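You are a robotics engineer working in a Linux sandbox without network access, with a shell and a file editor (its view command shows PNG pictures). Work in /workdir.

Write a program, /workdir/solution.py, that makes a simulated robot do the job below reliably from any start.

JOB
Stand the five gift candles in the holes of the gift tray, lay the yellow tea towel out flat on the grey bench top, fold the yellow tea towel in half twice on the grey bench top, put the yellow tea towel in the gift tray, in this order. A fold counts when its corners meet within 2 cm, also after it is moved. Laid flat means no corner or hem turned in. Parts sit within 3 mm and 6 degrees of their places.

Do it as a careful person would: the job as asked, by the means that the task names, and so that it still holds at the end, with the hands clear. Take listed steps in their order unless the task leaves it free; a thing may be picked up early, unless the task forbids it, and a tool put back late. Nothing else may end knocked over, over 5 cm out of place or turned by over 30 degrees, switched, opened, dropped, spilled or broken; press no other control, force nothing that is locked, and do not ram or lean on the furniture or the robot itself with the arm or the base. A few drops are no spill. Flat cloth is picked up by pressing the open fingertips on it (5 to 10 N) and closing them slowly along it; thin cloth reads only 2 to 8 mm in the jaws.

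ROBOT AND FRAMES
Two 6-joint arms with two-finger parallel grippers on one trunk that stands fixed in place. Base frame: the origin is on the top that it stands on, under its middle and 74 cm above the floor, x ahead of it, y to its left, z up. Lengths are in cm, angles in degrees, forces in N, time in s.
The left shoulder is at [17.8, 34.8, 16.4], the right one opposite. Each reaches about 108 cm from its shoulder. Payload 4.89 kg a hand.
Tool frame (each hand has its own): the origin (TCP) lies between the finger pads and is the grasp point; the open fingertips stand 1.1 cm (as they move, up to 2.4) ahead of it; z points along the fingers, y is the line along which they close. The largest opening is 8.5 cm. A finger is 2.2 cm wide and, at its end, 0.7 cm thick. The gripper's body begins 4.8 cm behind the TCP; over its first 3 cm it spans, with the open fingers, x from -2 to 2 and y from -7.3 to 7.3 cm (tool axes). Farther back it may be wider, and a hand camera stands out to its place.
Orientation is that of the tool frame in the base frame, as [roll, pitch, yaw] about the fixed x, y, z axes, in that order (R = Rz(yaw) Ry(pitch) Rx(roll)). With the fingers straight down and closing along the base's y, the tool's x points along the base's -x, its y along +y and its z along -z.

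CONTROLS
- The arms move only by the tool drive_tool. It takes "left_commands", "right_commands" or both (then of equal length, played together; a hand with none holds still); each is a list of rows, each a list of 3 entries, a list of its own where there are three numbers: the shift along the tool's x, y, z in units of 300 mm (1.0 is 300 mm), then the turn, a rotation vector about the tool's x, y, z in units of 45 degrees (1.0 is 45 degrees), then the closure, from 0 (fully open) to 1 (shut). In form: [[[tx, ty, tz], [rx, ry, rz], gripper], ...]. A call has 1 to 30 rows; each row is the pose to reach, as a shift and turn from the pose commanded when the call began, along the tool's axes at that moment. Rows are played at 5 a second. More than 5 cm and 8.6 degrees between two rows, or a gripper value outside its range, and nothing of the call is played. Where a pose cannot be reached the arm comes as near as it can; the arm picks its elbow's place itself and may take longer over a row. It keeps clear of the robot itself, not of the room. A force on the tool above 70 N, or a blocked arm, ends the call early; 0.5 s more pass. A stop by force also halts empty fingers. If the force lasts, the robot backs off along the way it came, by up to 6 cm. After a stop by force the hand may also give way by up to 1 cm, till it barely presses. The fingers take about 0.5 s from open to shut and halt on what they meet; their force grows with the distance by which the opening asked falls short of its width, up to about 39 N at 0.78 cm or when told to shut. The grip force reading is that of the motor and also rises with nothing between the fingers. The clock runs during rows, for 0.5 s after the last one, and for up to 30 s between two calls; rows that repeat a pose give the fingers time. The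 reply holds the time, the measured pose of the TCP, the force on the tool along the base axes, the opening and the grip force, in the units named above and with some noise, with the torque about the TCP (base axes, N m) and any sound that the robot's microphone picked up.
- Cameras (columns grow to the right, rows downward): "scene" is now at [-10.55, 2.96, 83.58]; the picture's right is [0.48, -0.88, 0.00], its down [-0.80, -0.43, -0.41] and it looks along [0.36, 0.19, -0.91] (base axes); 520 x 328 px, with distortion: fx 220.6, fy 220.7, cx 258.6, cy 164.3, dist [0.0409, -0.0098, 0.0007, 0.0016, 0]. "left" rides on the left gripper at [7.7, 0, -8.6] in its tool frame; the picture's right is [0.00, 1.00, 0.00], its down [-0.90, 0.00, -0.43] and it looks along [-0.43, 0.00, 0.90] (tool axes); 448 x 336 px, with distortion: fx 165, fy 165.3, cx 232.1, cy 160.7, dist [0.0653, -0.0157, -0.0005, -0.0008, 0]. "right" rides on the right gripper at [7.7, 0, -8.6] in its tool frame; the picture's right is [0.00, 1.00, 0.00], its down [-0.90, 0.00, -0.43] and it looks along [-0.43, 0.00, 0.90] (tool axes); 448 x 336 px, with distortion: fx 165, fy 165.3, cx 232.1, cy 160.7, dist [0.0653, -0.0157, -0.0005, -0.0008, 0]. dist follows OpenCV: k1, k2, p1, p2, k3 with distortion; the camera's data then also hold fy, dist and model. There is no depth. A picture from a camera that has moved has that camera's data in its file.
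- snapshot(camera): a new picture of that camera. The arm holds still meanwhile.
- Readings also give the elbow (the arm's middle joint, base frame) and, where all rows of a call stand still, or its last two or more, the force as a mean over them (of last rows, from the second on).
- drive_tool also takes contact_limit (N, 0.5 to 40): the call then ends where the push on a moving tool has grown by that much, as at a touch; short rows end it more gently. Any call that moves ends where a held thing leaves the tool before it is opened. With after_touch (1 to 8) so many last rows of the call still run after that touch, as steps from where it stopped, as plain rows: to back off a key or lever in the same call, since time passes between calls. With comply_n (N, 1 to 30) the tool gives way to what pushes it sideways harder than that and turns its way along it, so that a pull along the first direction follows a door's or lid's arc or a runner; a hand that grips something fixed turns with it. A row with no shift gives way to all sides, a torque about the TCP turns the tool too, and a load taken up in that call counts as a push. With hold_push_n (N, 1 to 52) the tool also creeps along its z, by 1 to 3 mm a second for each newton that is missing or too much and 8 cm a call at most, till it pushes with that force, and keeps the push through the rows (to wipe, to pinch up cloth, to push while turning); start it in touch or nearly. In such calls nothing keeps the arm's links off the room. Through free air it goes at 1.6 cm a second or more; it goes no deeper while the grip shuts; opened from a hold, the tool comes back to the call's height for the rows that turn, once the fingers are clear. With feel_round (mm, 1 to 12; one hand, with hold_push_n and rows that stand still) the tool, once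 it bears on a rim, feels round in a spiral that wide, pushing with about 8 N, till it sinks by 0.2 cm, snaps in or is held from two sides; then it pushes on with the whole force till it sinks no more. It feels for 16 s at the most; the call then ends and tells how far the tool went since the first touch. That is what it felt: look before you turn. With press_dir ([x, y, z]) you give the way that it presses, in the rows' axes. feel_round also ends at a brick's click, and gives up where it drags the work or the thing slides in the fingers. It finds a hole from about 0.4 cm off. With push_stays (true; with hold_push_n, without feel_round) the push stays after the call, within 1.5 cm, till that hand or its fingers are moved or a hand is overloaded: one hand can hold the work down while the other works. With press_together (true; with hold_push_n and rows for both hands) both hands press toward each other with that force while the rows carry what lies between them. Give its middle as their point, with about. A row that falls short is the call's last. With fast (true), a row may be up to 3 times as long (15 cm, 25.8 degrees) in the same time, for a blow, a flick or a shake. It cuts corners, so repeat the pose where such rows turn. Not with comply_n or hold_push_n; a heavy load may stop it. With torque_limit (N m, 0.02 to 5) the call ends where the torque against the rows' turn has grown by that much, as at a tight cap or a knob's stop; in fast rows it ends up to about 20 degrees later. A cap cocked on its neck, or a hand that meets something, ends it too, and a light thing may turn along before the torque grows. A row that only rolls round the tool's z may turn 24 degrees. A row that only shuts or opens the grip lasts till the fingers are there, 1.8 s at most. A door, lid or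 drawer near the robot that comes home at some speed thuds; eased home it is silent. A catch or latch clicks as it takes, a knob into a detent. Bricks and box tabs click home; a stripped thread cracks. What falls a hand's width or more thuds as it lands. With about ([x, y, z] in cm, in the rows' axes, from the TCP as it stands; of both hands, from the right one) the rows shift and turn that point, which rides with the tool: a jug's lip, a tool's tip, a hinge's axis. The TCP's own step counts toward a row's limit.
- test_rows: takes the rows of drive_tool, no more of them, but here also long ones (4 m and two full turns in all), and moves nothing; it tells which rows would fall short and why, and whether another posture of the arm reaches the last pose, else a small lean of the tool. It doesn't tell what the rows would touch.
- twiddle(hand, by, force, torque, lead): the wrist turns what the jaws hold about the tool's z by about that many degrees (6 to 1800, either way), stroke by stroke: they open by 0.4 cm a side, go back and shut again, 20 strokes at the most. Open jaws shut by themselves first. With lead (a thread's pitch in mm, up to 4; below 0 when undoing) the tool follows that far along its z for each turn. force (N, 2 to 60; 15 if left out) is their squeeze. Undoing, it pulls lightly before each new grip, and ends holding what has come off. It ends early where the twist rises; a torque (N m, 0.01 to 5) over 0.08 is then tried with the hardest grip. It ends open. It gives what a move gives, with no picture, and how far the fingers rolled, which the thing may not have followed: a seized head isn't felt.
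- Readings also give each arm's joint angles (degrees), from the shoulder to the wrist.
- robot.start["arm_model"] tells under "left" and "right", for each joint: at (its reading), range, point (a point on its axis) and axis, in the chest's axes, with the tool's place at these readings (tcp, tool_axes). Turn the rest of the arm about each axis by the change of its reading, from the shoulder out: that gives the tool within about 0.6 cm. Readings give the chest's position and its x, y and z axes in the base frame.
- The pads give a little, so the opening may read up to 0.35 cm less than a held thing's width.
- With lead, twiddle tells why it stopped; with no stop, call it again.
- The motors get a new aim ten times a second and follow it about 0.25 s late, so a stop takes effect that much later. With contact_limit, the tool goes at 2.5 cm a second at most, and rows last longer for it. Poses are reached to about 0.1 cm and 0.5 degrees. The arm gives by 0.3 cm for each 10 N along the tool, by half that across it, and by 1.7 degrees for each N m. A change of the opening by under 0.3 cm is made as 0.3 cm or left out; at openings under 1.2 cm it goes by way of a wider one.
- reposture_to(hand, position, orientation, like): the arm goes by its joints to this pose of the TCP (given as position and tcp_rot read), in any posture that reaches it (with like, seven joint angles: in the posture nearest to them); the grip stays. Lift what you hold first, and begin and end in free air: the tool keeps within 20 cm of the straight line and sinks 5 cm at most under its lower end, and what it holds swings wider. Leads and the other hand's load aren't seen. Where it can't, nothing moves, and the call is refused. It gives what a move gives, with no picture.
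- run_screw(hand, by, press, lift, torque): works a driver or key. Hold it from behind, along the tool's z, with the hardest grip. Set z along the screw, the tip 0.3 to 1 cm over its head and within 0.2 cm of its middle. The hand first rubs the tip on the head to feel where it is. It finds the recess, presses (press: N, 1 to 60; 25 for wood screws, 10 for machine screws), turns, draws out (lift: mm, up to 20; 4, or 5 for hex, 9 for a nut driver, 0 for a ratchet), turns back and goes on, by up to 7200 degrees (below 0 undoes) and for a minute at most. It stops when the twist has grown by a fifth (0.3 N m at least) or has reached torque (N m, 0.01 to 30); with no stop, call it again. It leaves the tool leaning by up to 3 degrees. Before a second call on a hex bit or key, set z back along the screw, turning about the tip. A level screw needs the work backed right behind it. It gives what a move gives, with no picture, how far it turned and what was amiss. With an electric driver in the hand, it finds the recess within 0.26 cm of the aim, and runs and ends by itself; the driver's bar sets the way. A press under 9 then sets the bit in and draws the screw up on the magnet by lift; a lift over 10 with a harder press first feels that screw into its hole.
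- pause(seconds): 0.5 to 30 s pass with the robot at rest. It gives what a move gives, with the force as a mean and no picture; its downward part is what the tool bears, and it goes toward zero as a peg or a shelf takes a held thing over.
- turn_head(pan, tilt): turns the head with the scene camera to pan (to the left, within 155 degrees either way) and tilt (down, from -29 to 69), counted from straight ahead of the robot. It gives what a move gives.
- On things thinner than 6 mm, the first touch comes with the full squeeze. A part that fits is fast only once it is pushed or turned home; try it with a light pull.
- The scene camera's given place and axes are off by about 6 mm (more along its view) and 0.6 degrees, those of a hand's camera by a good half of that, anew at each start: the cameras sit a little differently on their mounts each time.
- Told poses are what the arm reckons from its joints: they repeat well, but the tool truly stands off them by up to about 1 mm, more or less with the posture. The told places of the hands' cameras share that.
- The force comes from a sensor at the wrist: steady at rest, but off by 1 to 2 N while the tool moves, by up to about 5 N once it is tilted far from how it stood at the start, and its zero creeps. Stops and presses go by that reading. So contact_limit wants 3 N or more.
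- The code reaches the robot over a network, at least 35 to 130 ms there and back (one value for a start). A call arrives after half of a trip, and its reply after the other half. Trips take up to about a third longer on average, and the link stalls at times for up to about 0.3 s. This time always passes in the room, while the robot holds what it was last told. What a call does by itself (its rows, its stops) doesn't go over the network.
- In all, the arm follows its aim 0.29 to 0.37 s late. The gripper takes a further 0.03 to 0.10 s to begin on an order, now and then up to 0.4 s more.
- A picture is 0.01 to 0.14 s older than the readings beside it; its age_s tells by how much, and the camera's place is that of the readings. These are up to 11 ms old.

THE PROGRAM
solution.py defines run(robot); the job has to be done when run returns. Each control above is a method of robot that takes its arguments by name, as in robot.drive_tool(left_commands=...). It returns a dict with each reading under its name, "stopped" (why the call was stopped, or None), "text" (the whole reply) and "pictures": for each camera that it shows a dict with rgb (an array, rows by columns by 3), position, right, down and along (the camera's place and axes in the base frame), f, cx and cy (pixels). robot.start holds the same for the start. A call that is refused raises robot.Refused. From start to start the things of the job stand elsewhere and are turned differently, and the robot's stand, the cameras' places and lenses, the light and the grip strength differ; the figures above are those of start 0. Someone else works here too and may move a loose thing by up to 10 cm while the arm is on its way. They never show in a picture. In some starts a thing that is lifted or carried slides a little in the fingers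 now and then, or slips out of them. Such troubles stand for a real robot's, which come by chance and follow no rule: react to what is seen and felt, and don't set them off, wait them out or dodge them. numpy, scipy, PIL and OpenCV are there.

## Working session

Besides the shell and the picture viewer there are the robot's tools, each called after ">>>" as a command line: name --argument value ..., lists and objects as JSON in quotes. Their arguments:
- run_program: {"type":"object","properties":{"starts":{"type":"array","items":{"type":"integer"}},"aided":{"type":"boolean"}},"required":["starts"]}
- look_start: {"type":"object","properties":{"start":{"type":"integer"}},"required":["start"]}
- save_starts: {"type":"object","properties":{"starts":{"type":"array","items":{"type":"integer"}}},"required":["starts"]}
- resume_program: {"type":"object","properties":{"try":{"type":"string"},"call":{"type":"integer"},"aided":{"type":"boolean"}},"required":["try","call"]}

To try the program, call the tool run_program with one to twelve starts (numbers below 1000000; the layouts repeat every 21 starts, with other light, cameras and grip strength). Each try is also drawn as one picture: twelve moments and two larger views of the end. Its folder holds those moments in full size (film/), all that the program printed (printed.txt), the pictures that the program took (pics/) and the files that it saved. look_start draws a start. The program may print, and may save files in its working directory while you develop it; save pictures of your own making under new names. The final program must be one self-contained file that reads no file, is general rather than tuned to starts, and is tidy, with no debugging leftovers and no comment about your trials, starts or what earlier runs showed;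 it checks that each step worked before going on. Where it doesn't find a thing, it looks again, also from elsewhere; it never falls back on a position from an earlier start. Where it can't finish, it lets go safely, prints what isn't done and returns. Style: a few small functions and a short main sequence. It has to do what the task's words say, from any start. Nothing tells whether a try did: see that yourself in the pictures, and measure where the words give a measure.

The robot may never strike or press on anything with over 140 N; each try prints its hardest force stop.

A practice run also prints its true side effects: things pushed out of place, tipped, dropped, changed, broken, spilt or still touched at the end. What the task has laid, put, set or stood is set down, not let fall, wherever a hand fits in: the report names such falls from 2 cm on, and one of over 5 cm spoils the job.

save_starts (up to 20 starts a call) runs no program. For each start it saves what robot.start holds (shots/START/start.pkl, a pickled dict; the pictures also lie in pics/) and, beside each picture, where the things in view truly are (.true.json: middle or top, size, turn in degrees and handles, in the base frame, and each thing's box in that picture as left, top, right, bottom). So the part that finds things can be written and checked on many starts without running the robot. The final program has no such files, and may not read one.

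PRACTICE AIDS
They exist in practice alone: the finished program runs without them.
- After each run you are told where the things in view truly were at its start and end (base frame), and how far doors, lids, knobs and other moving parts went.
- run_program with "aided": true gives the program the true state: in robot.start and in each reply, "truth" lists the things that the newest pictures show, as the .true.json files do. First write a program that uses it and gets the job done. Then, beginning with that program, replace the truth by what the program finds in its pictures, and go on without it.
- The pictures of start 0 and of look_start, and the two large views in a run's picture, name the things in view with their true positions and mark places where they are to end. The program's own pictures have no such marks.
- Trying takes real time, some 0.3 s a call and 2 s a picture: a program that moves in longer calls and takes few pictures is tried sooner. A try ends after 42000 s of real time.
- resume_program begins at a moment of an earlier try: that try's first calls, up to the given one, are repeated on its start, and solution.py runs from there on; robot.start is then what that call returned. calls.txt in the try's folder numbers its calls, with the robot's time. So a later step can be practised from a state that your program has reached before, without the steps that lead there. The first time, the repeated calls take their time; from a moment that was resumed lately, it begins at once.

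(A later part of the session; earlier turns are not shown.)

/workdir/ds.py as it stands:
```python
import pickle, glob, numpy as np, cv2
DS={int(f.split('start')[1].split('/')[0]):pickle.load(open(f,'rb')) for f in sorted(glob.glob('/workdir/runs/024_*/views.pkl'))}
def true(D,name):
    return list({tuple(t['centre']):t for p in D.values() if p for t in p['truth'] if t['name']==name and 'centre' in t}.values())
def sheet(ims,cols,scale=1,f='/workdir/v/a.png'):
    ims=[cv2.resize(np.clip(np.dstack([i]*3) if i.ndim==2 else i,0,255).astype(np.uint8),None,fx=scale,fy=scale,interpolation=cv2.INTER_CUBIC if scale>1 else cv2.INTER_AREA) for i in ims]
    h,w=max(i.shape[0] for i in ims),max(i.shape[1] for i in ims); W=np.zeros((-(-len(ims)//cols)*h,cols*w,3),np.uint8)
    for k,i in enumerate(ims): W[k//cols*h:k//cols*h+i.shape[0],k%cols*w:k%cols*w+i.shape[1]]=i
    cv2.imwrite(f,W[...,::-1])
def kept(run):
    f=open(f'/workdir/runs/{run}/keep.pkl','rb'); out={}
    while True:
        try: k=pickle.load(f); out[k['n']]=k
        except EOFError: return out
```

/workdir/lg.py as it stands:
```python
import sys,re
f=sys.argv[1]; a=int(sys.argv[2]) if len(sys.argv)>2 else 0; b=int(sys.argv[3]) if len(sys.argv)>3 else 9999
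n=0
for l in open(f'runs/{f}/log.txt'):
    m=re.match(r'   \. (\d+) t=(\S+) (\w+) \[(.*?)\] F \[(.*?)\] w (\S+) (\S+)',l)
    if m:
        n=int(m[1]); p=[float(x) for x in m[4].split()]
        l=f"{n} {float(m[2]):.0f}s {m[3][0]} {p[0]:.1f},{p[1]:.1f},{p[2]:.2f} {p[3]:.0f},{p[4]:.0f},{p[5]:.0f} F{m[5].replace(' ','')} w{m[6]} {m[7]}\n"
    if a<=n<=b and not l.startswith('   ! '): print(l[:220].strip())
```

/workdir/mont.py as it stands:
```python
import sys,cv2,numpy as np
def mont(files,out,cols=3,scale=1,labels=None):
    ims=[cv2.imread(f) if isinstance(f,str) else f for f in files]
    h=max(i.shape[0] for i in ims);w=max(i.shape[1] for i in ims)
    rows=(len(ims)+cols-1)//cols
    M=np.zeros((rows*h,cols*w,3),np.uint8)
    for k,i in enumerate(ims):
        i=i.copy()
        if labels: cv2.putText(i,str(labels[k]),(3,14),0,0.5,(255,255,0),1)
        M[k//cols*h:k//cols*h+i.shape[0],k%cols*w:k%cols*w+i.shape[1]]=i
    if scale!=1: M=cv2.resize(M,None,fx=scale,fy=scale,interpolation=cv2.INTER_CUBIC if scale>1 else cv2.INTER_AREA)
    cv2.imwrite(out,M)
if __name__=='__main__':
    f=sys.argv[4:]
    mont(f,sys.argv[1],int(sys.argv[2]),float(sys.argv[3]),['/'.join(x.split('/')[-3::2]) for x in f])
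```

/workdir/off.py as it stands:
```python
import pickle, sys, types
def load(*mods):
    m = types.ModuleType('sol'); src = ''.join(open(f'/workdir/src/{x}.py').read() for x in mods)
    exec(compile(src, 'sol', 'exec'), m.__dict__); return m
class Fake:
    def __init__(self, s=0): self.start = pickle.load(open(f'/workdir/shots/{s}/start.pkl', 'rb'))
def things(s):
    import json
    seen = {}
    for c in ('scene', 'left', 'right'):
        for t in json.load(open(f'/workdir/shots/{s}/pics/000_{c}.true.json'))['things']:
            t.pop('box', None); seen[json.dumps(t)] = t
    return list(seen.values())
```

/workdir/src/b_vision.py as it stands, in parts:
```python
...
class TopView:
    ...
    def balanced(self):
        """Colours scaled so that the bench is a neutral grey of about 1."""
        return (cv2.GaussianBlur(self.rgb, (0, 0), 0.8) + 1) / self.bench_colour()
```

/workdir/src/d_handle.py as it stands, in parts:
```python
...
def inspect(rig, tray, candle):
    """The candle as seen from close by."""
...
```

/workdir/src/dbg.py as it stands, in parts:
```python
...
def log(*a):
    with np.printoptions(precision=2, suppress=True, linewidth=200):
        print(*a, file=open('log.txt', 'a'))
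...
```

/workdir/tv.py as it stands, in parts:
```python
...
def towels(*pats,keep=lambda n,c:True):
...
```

```bash
cd /workdir; cat > lf.sh <<'E'
#!/bin/bash
for r in "$@"; do echo "== $r"; awk '/STAGE flat/{p=1} p||!f{print}' f=$(grep -c "STAGE flat" runs/$r/log.txt) runs/$r/log.txt | grep "^#\|under\|^held\|STAGE fold\|widths\|!!\|TROUBLE\|FAIL" | sed 's/ t [0-9.]* real [0-9]*//; s/, /,/g; s/ call//; s/\],\[/ | /g; s/\[\[//; s/\]\].* / ^/; s/^# //; s/stopped in row//' ; done
E
chmod +x lf.sh; ./lf.sh 037_start43 037_start50 037_start7
```

```text
== 037_start43
survey 137 54.9,-33.4,0.2 | 55.1,0.7,0.1 | 5.8,1.6,0.4 | 5.8,-32.7,0.1 ^1.0
   !!  2 (left hand): the held thing left the tool; the commanded pose is now the measured one
survey 146 57.5,-33.5,-0.2 | 57.5,0.6,-0.5 | 8.1,1.1,0.5 | 8.1,-32.8,0.1 ^0.9
widths [0.2,0.16]
held 2.3
carry 152 41.4,-33.5,44.8 | 41.3,0.4,45.6 | 50.1,2.5,0.1 | 52.3,-31.5,0.1 ^45.6
under [49.2  2.4] [ 50.6 -31.4]
carry 157 39.3,-32.3,11.7 | 38.2,1.6,12.4 | 48.5,2.7,0.1 | 50.4,-31.3,0.3 ^12.4
under [48.4  2.6] [ 50.2 -31.2]
carry 161 48.3,-31.6,2.5 | 47.0,2.3,3.0 | 49.2,2.6,0.1 | 50.4,-31.3,0.3 ^3.0
slip_out 164 48.6,-31.7,0.2 | 47.6,2.5,0.3 | 49.3,2.6,0.1 | 50.4,-31.5,0.2 ^1.8
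survey 167 48.6,-31.7,0.2 | 47.6,2.5,0.3 | 49.3,2.6,0.1 | 50.4,-31.5,0.2 ^1.8
STAGE fold 167 [1.7 1.8] 1.8 [37.2,-14.9,0.2]
survey 170 48.6,-31.7,0.2 | 47.6,2.5,0.3 | 49.3,2.6,0.1 | 50.4,-31.5,0.2 ^1.8
survey 179 20.3,-24.4,0.3 | 54.9,-23.4,0.3 | 55.0,-25.4,0.1 | 20.5,-26.2,0.3 ^1.8
survey 187 23.0,-23.7,0.3 | 57.5,-23.3,0.2 | 57.5,-25.3,-0.2 | 23.1,-25.6,0.3 ^1.9
   !!  2 (left hand): the held thing left the tool; the commanded pose is now the measured one
survey 196 25.1,-25.9,0.3 | 58.7,-22.7,-2.0 | 58.2,-24.8,-2.8 | 25.4,-27.7,0.3 ^1.9
widths [1.01,0.39]
held 3.2
carry 202 48.9,-26.7,0.1 | 43.7,-21.3,31.6 | 43.9,-24.4,29.0 | 49.0,-28.3,0.1 ^31.6
under [53.6 -4.6] [ 49.4 -27.8]
carry 206 49.2,-27.0,0.1 | 38.5,-22.7,14.5 | 37.6,-25.7,11.9 | 49.3,-28.6,0.1 ^14.5
under [52.6 -4.6] [ 49.4  -28.18]
carry 210 50.3,-27.2,0.1 | 49.3,-25.1,4.0 | 46.7,-27.6,2.5 | 50.5,-28.7,0.1 ^4.0
slip_out 213 50.3,-27.2,0.1 | 49.6,-26.0,1.5 | 49.1,-28.5,1.1 | 50.6,-28.7,0.1 ^3.2
survey 216 50.3,-27.2,0.1 | 49.6,-26.0,1.5 | 49.1,-28.5,1.1 | 50.6,-28.7,0.1 ^3.2
STAGE fold 216 [1.5 1.8 2.  2.  2.6 3.2] 3.2 [42.9,-15.3,0.5]
survey 219 50.3,-27.2,0.1 | 49.6,-26.0,1.5 | 49.1,-28.5,1.1 | 50.6,-28.7,0.1 ^3.2
survey 227 57.3,-26.1,-0.1 | 56.6,-24.8,1.3 | 56.4,-27.7,0.7 | 57.6,-27.6,-0.4 ^3.1
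widths [0.59,0.43]
carry 233 34.9,-5.6,24.2 | 46.1,8.3,4.9 | 33.9,-6.6,24.7 | 34.2,-7.0,25.1 ^25.1
carry 235 25.9,30.9,18.5 | 43.4,34.1,2.9 | 24.6,30.9,19.0 | 24.5,30.4,19.4 ^19.4
carry 237 25.9,17.5,3.3 | 42.9,34.5,3.2 | 24.6,17.5,3.7 | 24.6,17.0,4.2 ^4.4
slip_out 240 25.7,15.8,0.6 | 42.9,34.6,3.3 | 24.4,15.8,0.9 | 24.0,15.2,0.6 ^4.4
STAGE fold 243 [0.8 1.3 1.8] 4.4 [37.5,24.9,1.1]
== 037_start50
survey 126 55.2,-33.3,0.2 | 55.4,0.6,0.1 | 6.6,1.4,0.1 | 6.4,-32.6,1.6 ^1.6
survey 134 57.5,-33.3,-0.1 | 57.4,0.5,-0.3 | 8.4,0.9,0.1 | 8.4,-32.7,1.6 ^1.6
widths [0.2,0.2]
held 2.6
carry 140 41.3,-33.3,44.8 | 41.4,0.6,45.0 | 50.6,1.9,0.1 | 54.4,-31.7,0.1 ^45.0
under [50.   1.6] [ 51.2 -32.2]
carry 145 39.5,-32.9,12.1 | 38.6,1.1,12.1 | 49.1,1.6,0.1 | 51.0,-32.2,0.1 ^12.1
under [49.18  1.6 ] [ 50.8 -32. ]
carry 149 48.9,-32.4,2.9 | 47.4,1.5,2.9 | 49.2,1.6,0.1 | 51.0,-32.2,0.1 ^2.9
slip_out 152 49.5,-32.5,0.7 | 48.0,1.7,0.3 | 49.2,1.6,0.1 | 51.1,-32.3,0.1 ^1.8
survey 155 49.5,-32.5,0.7 | 48.0,1.7,0.3 | 49.2,1.6,0.1 | 51.1,-32.3,0.1 ^1.8
STAGE fold 155 [1.2 1.7] 1.8 [37.7,-15.7,0.2]
survey 158 49.5,-32.5,0.7 | 48.0,1.7,0.3 | 49.2,1.6,0.1 | 51.1,-32.3,0.1 ^1.8
survey 167 20.0,-24.3,0.3 | 54.6,-23.5,0.3 | 54.6,-24.7,0.1 | 20.2,-26.0,0.1 ^1.8
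survey 175 22.7,-23.8,0.3 | 57.2,-23.4,0.3 | 57.1,-24.8,0.1 | 22.8,-25.4,0.1 ^1.8
widths [0.33,0.33]
held 2.11
carry 181 51.9,-23.6,0.1 | 43.6,-22.9,30.4 | 43.7,-24.7,29.7 | 53.1,-23.4,0.3 ^30.7
under [49.8  0.6] [ 52.6 -23.6]
carry 185 51.4,-23.5,0.1 | 41.3,-22.9,12.2 | 41.4,-24.7,11.5 | 52.4,-23.4,0.6 ^12.4
under [49.8  0.6] [ 52.4 -23.4]
carry 189 51.9,-23.5,0.1 | 50.7,-21.7,2.9 | 50.3,-23.6,2.3 | 52.9,-23.3,0.3 ^3.2
slip_out 192 51.9,-23.5,0.1 | 51.2,-22.5,0.8 | 51.2,-23.6,0.4 | 53.0,-23.3,0.3 ^3.1
survey 195 51.9,-23.5,0.1 | 51.2,-22.5,0.8 | 51.2,-23.6,0.4 | 53.0,-23.3,0.3 ^3.1
STAGE fold 195 [0.8 1.1 1.2 1.4 1.8 2. ] 3.1 [42.5,-12.4,0.5]
survey 198 51.9,-23.5,0.1 | 51.2,-22.5,0.8 | 51.2,-23.6,0.4 | 53.0,-23.3,0.3 ^3.1
survey 206 56.4,-23.5,0.1 | 55.8,-22.5,0.6 | 55.6,-23.6,0.4 | 57.5,-23.5,0.2 ^3.1
widths [0.44,0.52]
carry 212 42.7,-8.9,23.9 | 42.5,-7.9,24.0 | 42.4,-9.1,23.6 | 43.2,-8.8,25.2 ^25.2
carry 214 24.3,8.9,18.4 | 24.1,9.8,18.5 | 23.9,8.7,18.1 | 24.7,9.0,19.6 ^19.6
carry 216 38.1,8.8,2.7 | 37.9,9.8,2.7 | 37.7,8.7,2.4 | 38.5,9.0,4.0 ^4.0
slip_out 219 39.9,8.9,0.6 | 38.3,9.5,1.2 | 38.6,8.6,1.1 | 41.1,9.1,1.0 ^3.6
STAGE fold 222 [1.  1.3 1.4 1.8 2.6 2.8] 3.6 [31.5,20.9,1.0]
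== 037_start7
survey 232 55.5,-32.7,0.2 | 55.2,1.4,0.1 | 5.9,1.4,0.1 | 6.8,-32.7,1.5 ^1.5
survey 240 57.7,-32.8,-0.3 | 57.4,1.4,-0.1 | 8.0,1.3,0.1 | 9.0,-32.6,1.7 ^1.7
widths [0.2,0.2]
held 2.3
carry 246 41.3,-32.6,45.6 | 41.3,1.1,45.4 | 49.5,1.2,0.3 | 48.8,-32.9,0.1 ^45.6
under [49.2  1.4] [ 48.4 -32.8]
carry 251 37.2,-32.2,12.6 | 38.1,1.3,12.2 | 49.4,1.1,0.5 | 47.9,-33.1,0.1 ^12.6
under [49.2   1.38] [ 48.2 -32.8]
carry 255 46.9,-32.5,3.1 | 47.6,1.0,2.8 | 49.5,1.1,0.5 | 47.9,-33.1,0.1 ^3.1
slip_out 258 47.5,-32.7,0.4 | 48.2,1.2,0.4 | 49.5,1.1,0.4 | 48.2,-33.1,0.1 ^1.8
survey 261 47.5,-32.7,0.4 | 48.2,1.2,0.4 | 49.5,1.1,0.4 | 48.2,-33.1,0.1 ^1.8
STAGE fold 261 [0.9 1.3] 1.8 [36.5,-15.4,0.2]
survey 264 47.5,-32.7,0.4 | 48.2,1.2,0.4 | 49.5,1.1,0.4 | 48.2,-33.1,0.1 ^1.8
survey 273 20.4,-24.8,0.4 | 54.7,-23.9,0.3 | 54.6,-25.2,0.4 | 20.1,-25.5,0.1 ^1.8
survey 281 23.2,-24.3,0.4 | 57.4,-23.8,0.2 | 57.3,-25.1,0.4 | 22.9,-25.0,0.1 ^1.8
widths [0.41,0.27]
held 2.29
carry 287 51.2,-24.6,0.1 | 43.7,-23.2,30.6 | 43.8,-24.8,30.0 | 52.4,-24.1,0.9 ^30.6
under [51.2  0.2] [ 52.4 -24.4]
carry 291 51.2,-24.6,0.1 | 41.1,-23.2,12.6 | 41.1,-24.7,11.9 | 52.2,-24.0,1.3 ^12.6
under [51.2  0.2] [ 52.2 -24.6]
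carry 295 51.3,-24.6,0.1 | 50.7,-22.8,3.1 | 50.3,-24.4,2.6 | 52.4,-24.2,0.9 ^3.2
slip_out 298 51.9,-24.4,0.1 | 51.8,-23.1,0.7 | 51.5,-24.4,0.7 | 53.1,-24.0,0.7 ^2.5
survey 301 51.9,-24.4,0.1 | 51.8,-23.1,0.7 | 51.5,-24.4,0.7 | 53.1,-24.0,0.7 ^2.5
STAGE fold 301 [0.7 1.3 1.4 1.4 1.6 1.6] 2.5 [43.1,-12.7,0.4]
survey 304 51.9,-24.4,0.1 | 51.8,-23.1,0.7 | 51.5,-24.4,0.7 | 53.1,-24.0,0.7 ^2.5
survey 312 56.3,-24.3,0.1 | 56.3,-23.0,0.7 | 56.0,-24.3,0.7 | 57.6,-24.0,0.7 ^2.5
widths [0.48,0.51]
carry 318 33.7,-6.2,23.6 | 34.8,-5.2,24.2 | 33.8,-6.0,23.8 | 34.5,-6.4,25.0 ^25.0
carry 320 21.7,24.0,18.3 | 23.3,23.9,18.8 | 22.1,24.1,18.5 | 22.2,23.3,19.7 ^19.7
carry 322 21.6,10.2,2.5 | 23.2,10.1,3.0 | 22.0,10.3,2.6 | 22.1,9.5,3.9 ^4.1
slip_out 325 21.8,6.4,0.6 | 22.7,8.8,1.7 | 21.8,8.6,1.4 | 22.9,5.6,2.6 ^2.6
STAGE fold 328 [1.  2.3 2.4 2.8 3.3 3.4] 2.6 [33.4,15.8,0.9]
```

```bash
cd /workdir; python3 - <<'E'
import glob
from mont import mont
f=[]
for s in (43,44,50,7):
    x=sorted(glob.glob(f'runs/037_start{s}/d*survey.png'))[-8:]
    f+=[x[0],x[3],x[4],x[6],x[7]]
mont(f,'v/a.png',5,1.0,[x.split('start')[1][:-4] for x in f])
E
```

```text
(no output)
```

View /workdir/v/a.png

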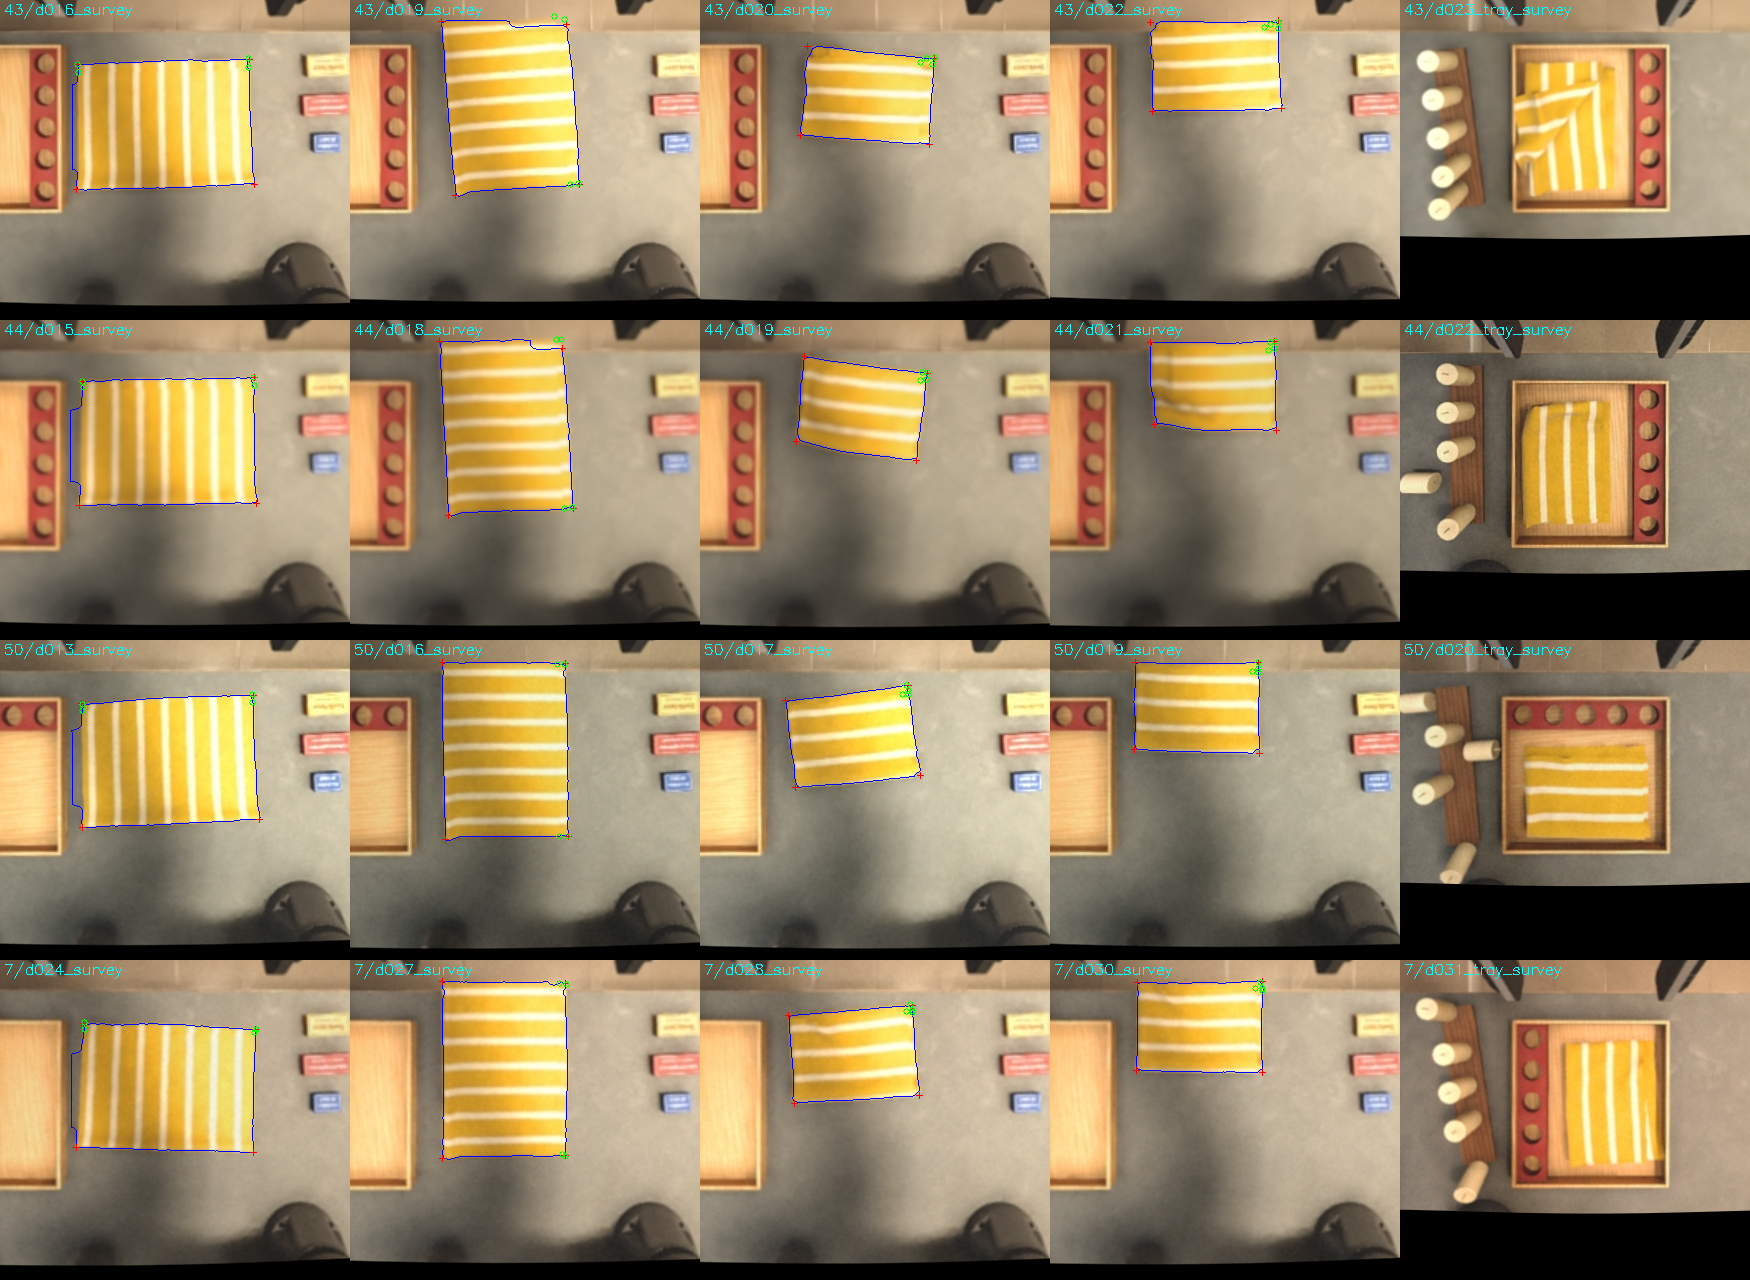

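```bash
cd /workdir; python3 lg.py 037_start7 312 326 | grep -v "^#"; python3 lg.py 037_start50 212 220 | grep -v "^#"; ./lf.sh 037_start44 037_start46 037_start13 | grep -A7 "==\|widths.*0.[456][0-9]*,0.[456]" | grep -v "^survey\|under\|held"; ls runs/037_start7/pics | tail -14
```

```text
313 766s l 59.6,-1.0,0.23 50,0,-90 F-0.2,0.8,0.7 w6.94 0.1
313 766s r 59.4,-22.9,0.21 50,-0,90 F-3.3,-2.6,1.8 w7.04 0.0
314 769s l 54.9,-1.1,4.07 50,-0,-90 F0.2,0.3,0.9 w6.94 0.1
314 769s r 54.9,-22.9,3.97 50,0,90 F-2.5,-2.7,0.6 w7.04 0.0
315 773s l 57.2,-1.0,2.15 50,-0,-90 F-2.8,0.1,10.9 w0.48 27.9
315 773s r 57.2,-22.9,2.17 51,0,90 F-8.5,-3.3,11.3 w0.51 11.1
widths [0.48, 0.51]
316 776s l 48.3,-1.0,24.56 30,-0,-90 F0.0,0.2,-0.4 w0.41 42.6
316 776s r 48.5,-22.9,24.61 30,-0,90 F-2.6,-1.1,0.2 w0.37 43.1
317 780s l 50.7,9.8,24.91 21,-21,-135 F-0.4,-0.5,0.1 w0.41 42.3
317 780s r 35.1,-5.6,24.82 21,-21,45 F-1.6,-1.2,1.7 w0.37 43.0
319 786s l 45.0,23.4,19.47 0,-30,-180 F-1.3,0.6,1.1 w0.41 43.6
319 786s r 23.2,23.4,19.49 -0,-30,-0 F-0.7,-0.7,1.2 w0.37 42.5
321 790s l 44.9,9.5,3.71 0,-30,-180 F-1.1,1.2,2.7 w0.41 42.0
321 790s r 23.1,9.6,3.66 0,-30,-0 F0.8,0.4,4.4 w0.37 42.5
323 792s l 44.9,10.8,4.26 -0,-30,-180 F-0.2,0.1,0.8 w3.03 0.1
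323 792s r 23.1,10.9,4.21 -0,-30,0 F0.0,-0.8,0.9 w3.03 0.1
324 795s l 44.9,8.4,13.42 -0,-30,-180 F-0.2,0.7,0.2 w3.03 0.0
324 795s r 23.1,8.5,13.43 0,-30,0 F-0.3,-0.2,0.4 w3.03 0.0
326 802s l 46.0,25.9,22.01 1,-0,-0 F0.0,0.2,-0.4 w3.03 0.2
326 802s r 45.9,-52.1,21.59 0,-0,-0 F-1.1,0.3,0.0 w3.03 0.1
213 506s l 24.7,31.6,19.49 30,0,-90 F-0.1,0.7,0.3 w0.4 33.9
213 506s r 24.8,10.2,19.35 30,0,90 F0.5,0.1,0.4 w0.48 4.8
215 511s l 38.5,31.5,3.68 30,-0,-90 F-0.2,0.5,3.0 w0.4 33.7
215 511s r 38.6,10.2,3.77 30,0,90 F1.0,0.0,1.5 w0.56 6.4
217 512s l 37.2,31.6,4.32 30,-0,-90 F1.1,0.5,0.5 w2.96 0.1
217 512s r 37.3,10.2,4.35 30,0,90 F0.5,1.0,-1.0 w3.0 0.1
218 515s l 39.6,31.6,13.37 30,0,-90 F-0.4,0.6,0.2 w2.96 0.0
218 515s r 39.8,10.1,13.50 30,0,90 F0.6,-0.1,-0.9 w3.0 0.1
220 520s l 46.1,26.0,21.97 0,0,0 F-0.3,0.4,-0.4 w2.96 0.1
220 520s r 46.1,-52.0,21.58 0,-0,0 F0.7,0.0,0.3 w3.0 0.1
== 037_start44
widths [0.2,0.2]
carry 143 41.3,-32.8,45.0 | 41.3,1.0,45.2 | 50.2,1.8,0.1 | 52.2,-32.1,0.1 ^45.2
carry 148 39.3,-32.7,12.1 | 38.5,1.0,12.3 | 49.8,1.5,0.1 | 50.4,-32.5,0.1 ^12.3
--
widths [0.4,0.43]
carry 225 35.0,-5.9,24.2 | 34.6,-5.2,23.3 | 33.9,-6.1,23.4 | 34.4,-6.6,24.5 ^24.5
carry 227 22.7,31.0,18.8 | 23.1,31.8,17.9 | 21.9,31.7,17.9 | 21.8,30.9,19.0 ^19.0
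carry 229 22.6,18.0,3.7 | 23.0,18.8,2.8 | 21.8,18.7,2.9 | 21.7,17.9,4.0 ^4.9
slip_out 232 22.3,16.1,0.6 | 22.6,17.8,1.1 | 21.5,17.5,1.0 | 21.4,16.0,1.0 ^4.9
STAGE fold 235 [1.  1.1 1.5 1.7 1.8 2.2] 4.9 [33.6,25.0,1.1]
== 037_start46
widths [0.2,0.15]
carry 126 41.3,-33.5,44.6 | 41.3,0.0,45.3 | 51.0,2.3,0.1 | 54.5,-30.8,0.1 ^45.3
carry 131 39.4,-32.0,11.6 | 39.1,1.5,12.3 | 49.9,2.0,0.1 | 50.0,-31.4,0.1 ^12.3
--
widths [0.64,0.64]
carry 200 35.3,-5.5,24.5 | 34.9,-5.1,24.0 | 33.9,-6.2,24.0 | 34.5,-6.2,24.6 ^24.6
carry 202 23.3,23.3,19.0 | 23.5,23.8,18.5 | 22.0,23.8,18.6 | 22.4,23.3,19.2 ^19.2
carry 204 23.1,9.9,3.5 | 23.3,10.5,3.0 | 21.8,10.5,3.1 | 22.2,10.0,3.7 ^4.7
slip_out 207 23.1,7.8,0.6 | 22.8,9.9,1.2 | 21.6,9.1,1.0 | 21.8,8.2,1.4 ^4.5
STAGE fold 210 [1.  1.5 1.6 2.  2.  2.2] 4.5 [34.0,16.6,1.0]
== 037_start13
widths [0.19,0.16]
carry 171 41.4,-33.2,44.5 | 41.4,0.8,45.3 | 50.0,2.9,0.4 | 52.7,-30.7,0.1 ^45.3
--
widths [0.51,0.45]
carry 245 35.7,-5.2,24.4 | 35.2,-4.8,23.9 | 34.3,-6.0,24.1 | 34.8,-6.1,24.8 ^24.8
carry 247 25.9,23.2,19.0 | 25.9,23.8,18.5 | 24.5,23.6,18.7 | 24.7,23.2,19.4 ^19.4
carry 249 25.9,9.7,3.7 | 25.9,10.3,3.1 | 24.5,10.2,3.3 | 24.7,9.8,4.0 ^4.0
slip_out 252 25.7,8.0,0.6 | 25.5,9.9,1.2 | 24.2,9.0,1.4 | 24.4,8.3,1.8 ^3.7
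STAGE fold 255 [0.8 1.6 1.8 2.  2.  2. ] 3.7 [36.3,17.1,1.0]
371_right.json
371_right.png
373_right.json
373_right.png
376_right.json
376_right.png
379_left.json
379_left.png
382_left.json
382_left.png
392_left.json
392_left.png
401_left.json
401_left.png
```

```bash
cd /workdir; cat surv.py tv.py; grep -A1 "^# survey" runs/037_start43/log.txt | grep area | tail -7;  grep -A1 "^# survey" runs/037_start44/log.txt | grep area | tail -7; cat src/b_vision.py
```

```text
"""All towel surveys of earlier runs: (name, picture, true corners)."""
import sys,glob,re; sys.path.insert(0,'/workdir/src')
import off,cam,numpy as np
def surveys(m,*pats):
    for pat in pats:
      for r in sorted(glob.glob('/workdir/runs/'+pat)):
        L=open(r+'/log.txt').read(); mt=re.search(r'^mount (.*)',L,re.M)
        mt=eval(mt[1])['right'] if mt else [0]*6
        F=dict(zip([int(l.split()[0]) for l in open(r+'/calls.txt') if 'snapshot' in l],sorted((f for f in glob.glob(r+'/pics/*.png') if '/000_' not in f),key=lambda f:int(f.split('/')[-1].split('_')[0]))))
        for k in re.finditer(r'^# survey call (\d+) t \S+ real \d+ ?(\[\[.*\]\])?',L,re.M):
            f=F.get(int(k[1]),'')
            if 'right' not in f: continue
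            try: p=cam.load(f)
            except Exception: continue
            yield r.split('/')[-1].replace('start','')+'/'+k[1], m.remounted(p,np.array(mt,float)), np.array(eval(k[2])) if k[2] else None
from surv import *
import cv2,pickle
from ds import sheet
m=off.load('a_core','dbg','b_vision','c_tray','d_candle','e_towel'); out=[]; m.log=lambda *a: out.append(a)
np.set_printoptions(precision=1,suppress=True,linewidth=200)
try: TR=pickle.load(open('/tmp/trays.pkl','rb'))
except Exception: TR={}
def towels(*pats,keep=lambda n,c:True):
    for n,p,c in surveys(m,*pats):
        if c is None or not keep(n,c): continue
        if n not in TR:
            try: t=m.find_tray(p); TR[n]=(t.middle,t.yaw)
            except m.Failed: TR[n]=None
        if TR[n] is None: continue
        try: yield n,m.Towel(p,m.Tray(*TR[n])),c,m.Tray(*TR[n])
        except m.Failed: print('no towel',n)
    pickle.dump(TR,open('/tmp/trays.pkl','wb'))
def draw(n,t,c,marks=()):
    v=t.view; im=v.rgb.copy(); P=lambda p:tuple(np.round(v.cells(np.array(p))).astype(int).tolist())
    cv2.polylines(im,[np.round(v.cells(t.outline)).astype(np.int32)],True,(0,0,255),1)
    for q in c: cv2.circle(im,P(q),3,(0,255,0),1)
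    im=np.ascontiguousarray(im[350:55:-1,400:130:-1]); Q=lambda p:(400-P(p)[0],350-P(p)[1])
    for p,s in marks: cv2.drawMarker(im,Q(p),(255,0,0),0,7); cv2.putText(im,s,Q(p),0,0.55,(255,0,255),2)
    cv2.putText(im,n,(2,12),0,0.45,(0,255,255)); return im
  area 902 [49.18  2.64] [ 50.25 -31.75] [24.15  2.77] [ 25.26 -32.79]
  area 876 [54.34 -0.5 ] [ 54.9  -25.35] [19.15 -1.64] [ 20.31 -26.3 ]
  area 874 [57.58 -0.35] [ 55.24 -25.37] [22.21 -0.83] [ 22.85 -25.64]
  area 849 [57.83 -0.13] [ 57.22 -25.28] [22.97 -3.07] [ 25.17 -27.85]
  area 453 [52.88 -3.49] [ 50.44 -28.71] [35.04 -1.98] [ 33.29 -27.76]
  area 454 [52.79 -3.5 ] [ 50.44 -28.71] [34.92 -2.08] [ 33.28 -27.74]
  area 457 [57.67 -2.05] [ 57.92 -27.51] [39.88 -2.48] [ 40.3  -28.27]
  area 909 [49.79  1.63] [ 50.61 -32.77] [24.98  2.19] [ 25.42 -33.21]
  area 861 [54.15 -0.11] [ 54.67 -24.35] [19.01 -1.04] [ 19.87 -25.67]
  area 859 [57.59  0.02] [ 56.06 -24.38] [22.39 -0.41] [ 22.82 -25.03]
  area 845 [57.73  0.13] [ 56.46 -24.48] [23.   -1.57] [ 24.34 -26.53]
  area 434 [54.75 -2.81] [ 51.41 -27.33] [37.78 -1.13] [ 33.94 -25.15]
  area 433 [54.76 -2.81] [ 51.41 -27.31] [37.78 -1.16] [ 34.   -25.18]
  area 432 [57.62 -2.01] [ 57.79 -26.82] [41.22 -2.78] [ 40.   -27.17]


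# ---------------------------------------------------------------- cameras

def remounted(picture, mount):
    """The picture with its camera shifted and turned by `mount`, in the camera's own axes."""
    axes = np.array([picture["right"], picture["down"], picture["along"]]).T
    right, down, along = (axes @ Rotation.from_rotvec(mount[3:], degrees=True).as_matrix()).T
    return dict(picture, position=picture["position"] + axes @ mount[:3], right=right, down=down, along=along)


def project(picture, points):
    """Pixels (column, row) of points in the base frame."""
    offset = points - picture["position"]
    depth = np.maximum(offset @ picture["along"], 1e-3)
    x, y = offset @ picture["right"] / depth, offset @ picture["down"] / depth
    k1, k2, p1, p2 = picture["dist"][:4]
    r2 = np.minimum(x * x + y * y, 4)
    gain = 1 + k1 * r2 + k2 * r2 * r2 + 2 * (p1 * y.clip(-2, 2) + p2 * x.clip(-2, 2))
    return np.stack([picture["f"] * (x * gain + p2 * r2) + picture["cx"],
                     picture["fy"] * (y * gain + p1 * r2) + picture["cy"]], -1)


def on_level(picture, points, z):
    """Where the camera's lines of sight through the points meet the height z."""
    rays = points - picture["position"]
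    return picture["position"] + rays * ((z - picture["position"][2]) / rays[..., 2:])


def sample(image, pixels):
    pixels = pixels.astype(np.float32)
    return cv2.remap(np.asarray(image, np.float32), pixels[..., 0], pixels[..., 1], cv2.INTER_LINEAR)


def filled_hull(shape, pixels):
    return cv2.fillConvexPoly(np.zeros(shape, np.uint8), cv2.convexHull(pixels.round().astype(np.int32)), 1) > 0


def disc(radius):
    return cv2.getStructuringElement(cv2.MORPH_ELLIPSE, (2 * int(radius) + 1,) * 2)


class TopView:
    """A picture redrawn as a map of the bench at height z; rows run along x, columns along y."""
    ORIGIN, SIZE, SCALE = np.array([-10.0, -70.0]), (80, 150), 5

    def __init__(self, picture, z=0.0):
        self.picture, self.z = picture, z
        self.xy = np.moveaxis(np.indices(np.multiply(self.SIZE, self.SCALE)), 0, -1) / self.SCALE + self.ORIGIN
        self.pixels = project(picture, np.insert(self.xy, 2, z, axis=-1))
        self.rgb = sample(picture["rgb"], self.pixels)

    def cells(self, xy):
        return ((xy[..., :2] - self.ORIGIN) * self.SCALE)[..., ::-1]

    def covered_by(self, points):
        """The part of the map that a convex body with these corners hides."""
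        return filled_hull(self.rgb.shape[:2], self.cells(on_level(self.picture, points, self.z)))

    def bench_colour(self):
        high, low = self.rgb.max(-1), self.rgb.min(-1)
        grey = (low > 0.62 * high) & (high > 60) & (high < 235) & (self.xy[..., 0] < BENCH_FRONT - 1)
        return np.median(self.rgb[grey], axis=0) if grey.any() else np.full(3, 128.0)

    def balanced(self):
        """Colours scaled so that the bench is a neutral grey of about 1."""
        return (cv2.GaussianBlur(self.rgb, (0, 0), 0.8) + 1) / self.bench_colour()
```

```bash
cd /workdir; cat > /tmp/ov.py <<'E'
import sys; sys.path.insert(0,'/workdir')
from tv import *
ims=[]
for n,t,c,tr in towels('037*',keep=lambda n,c:(np.sort(c[:,0])[-2]>56.2) and c[:,2].max()<2.2):
    v=t.view; b=v.balanced(); r,g,bl=np.moveaxis(b,-1,0)
    far=c[c[:,0]>55]; 
    print(n,t.far[1],t.near[1],far[far[:,1].argmin()])
    sl=np.s_[350:305:-1,370:170:-1]
    a=v.rgb[sl]; y=np.clip((1-bl/g)*300,0,255)[sl]
    im=np.vstack([a,np.repeat(y[...,None],3,2),np.repeat(t.mask[sl][...,None]*200,3,2)[:25]]).astype(np.uint8)
    im=cv2.resize(im,None,fx=1.5,fy=1.5); cv2.putText(im,n,(2,60),0,0.45,(0,0,255)); ims.append(im)
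print(len(ims))
import inspect; print(inspect.signature(sheet))
sheet(ims[:30],6)
E
python3 /tmp/ov.py 2>&1 | tail -40
```

```text
037_13/208 [ 57.7 -24.5] [ 23.  -25.6] [ 57.5 -24.5  -0.4]
037_13/239 [ 57.6 -26.2] [ 40.2 -26.4] [ 56.6 -25.7   0.9]
037_31/74 [ 56.3 -27.2] [ 17.6 -31.1] [ 56.5 -25.1 -10.5]
037_31/235 [ 56.4 -30. ] [ 18.6 -30.3] [ 56.3 -29.6 -10.6]
037_31/492 [ 57.4 -31.6] [  8.  -32.4] [ 57.1 -30.4  -1.3]
037_31/500 [ 56.4 -31.8] [  6.4 -32.8] [ 56.5 -30.8  -0.1]
037_43/81 [ 56.4 -33.2] [  6.8 -29.8] [ 56.5 -33.3   0.2]
037_43/101 [ 57.4 -33. ] [  8.4 -29.6] [ 57.7 -33.   -0.6]
037_43/146 [ 57.4 -33.4] [  7.6 -33.8] [ 57.5 -33.5  -0.2]
037_43/187 [ 55.2 -25.4] [ 22.8 -25.6] [ 57.5 -25.3  -0.2]
037_43/196 [ 57.2 -25.3] [ 25.2 -27.8] [ 58.2 -24.8  -2.8]
037_43/227 [ 57.9 -27.5] [ 40.3 -28.3] [ 56.4 -27.7   0.7]
037_44/101 [ 57.4 -32.6] [ 11. -33.] [ 57.7 -32.8  -0.5]
037_44/137 [ 57.4 -32.6] [  7.4 -33. ] [ 57.6 -32.8  -0.2]
037_44/180 [ 56.1 -24.4] [ 22.8 -25. ] [ 57.5 -24.3  -0.3]
037_44/188 [ 56.5 -24.5] [ 24.3 -26.5] [ 58.2 -24.2  -1.7]
037_44/219 [ 57.8 -26.8] [ 40.  -27.2] [ 57.8 -27.    0.3]
037_46/65 [ 56.7 -28. ] [ 17.  -31.9] [ 56.7 -26.5  -9.9]
037_46/84 [ 57.4 -31.7] [  7.6 -31.1] [ 57.7 -31.8  -0.5]
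037_46/120 [ 57.6 -33.6] [  7.4 -33.2] [ 57.4 -33.7   0. ]
037_46/162 [ 57.6 -24.4] [ 22.8 -25.2] [ 57.4 -24.7  -0.1]
037_46/194 [ 57.6 -25.6] [ 40.  -25.4] [ 56.5 -25.4   0.9]
037_48/65 [ 56.3 -31.3] [ 17.9 -26.8] [ 57.5 -32.1  -3.7]
037_48/84 [ 57.4 -35. ] [ 11.6 -35.8] [ 57.1 -34.7  -0.1]
037_48/120 [ 57.4 -32.5] [  8.  -33.4] [ 57.4 -32.2  -0.3]
037_48/161 [ 57.4 -25.6] [ 22.8 -25.6] [ 57.4 -25.2   0.2]
037_48/192 [ 57.6 -26. ] [ 40.2 -26.2] [ 57.5 -25.7  -0.4]
037_50/134 [ 57.4 -33.2] [  7.6 -33.4] [ 57.5 -33.3  -0.1]
037_50/175 [ 57.4 -25. ] [ 22.8 -25.6] [ 57.1 -24.8   0.1]
037_50/206 [ 57.5 -23.7] [ 39.5 -23.7] [ 55.6 -23.6   0.4]
037_7/74 [ 56.5 -30.1] [ 15.6 -32.4] [ 56.4 -29.   -8.8]
037_7/94 [ 57.5 -32.3] [  7.3 -31.6] [ 57.6 -32.4  -0.5]
037_7/130 [ 57.6 -33.8] [  7.4 -33.2] [ 57.6 -33.9  -0.3]
037_7/167 [ 57.4 -33.8] [  7.4 -33.4] [ 57.5 -33.9  -0.1]
037_7/204 [ 57.4 -33.2] [  7.2 -32.8] [ 57.3 -33.2   0.1]
037_7/240 [ 57.8 -32.8] [  7.6 -33. ] [ 57.7 -32.8  -0.3]
037_7/281 [ 57.4 -25. ] [ 23.  -25.1] [ 57.3 -25.1   0.4]
037_7/312 [ 57.8 -24.5] [ 39.6 -24.4] [ 56.3 -24.3   0.1]
43
(ims, cols, scale=1, f='/workdir/v/a.png')
```

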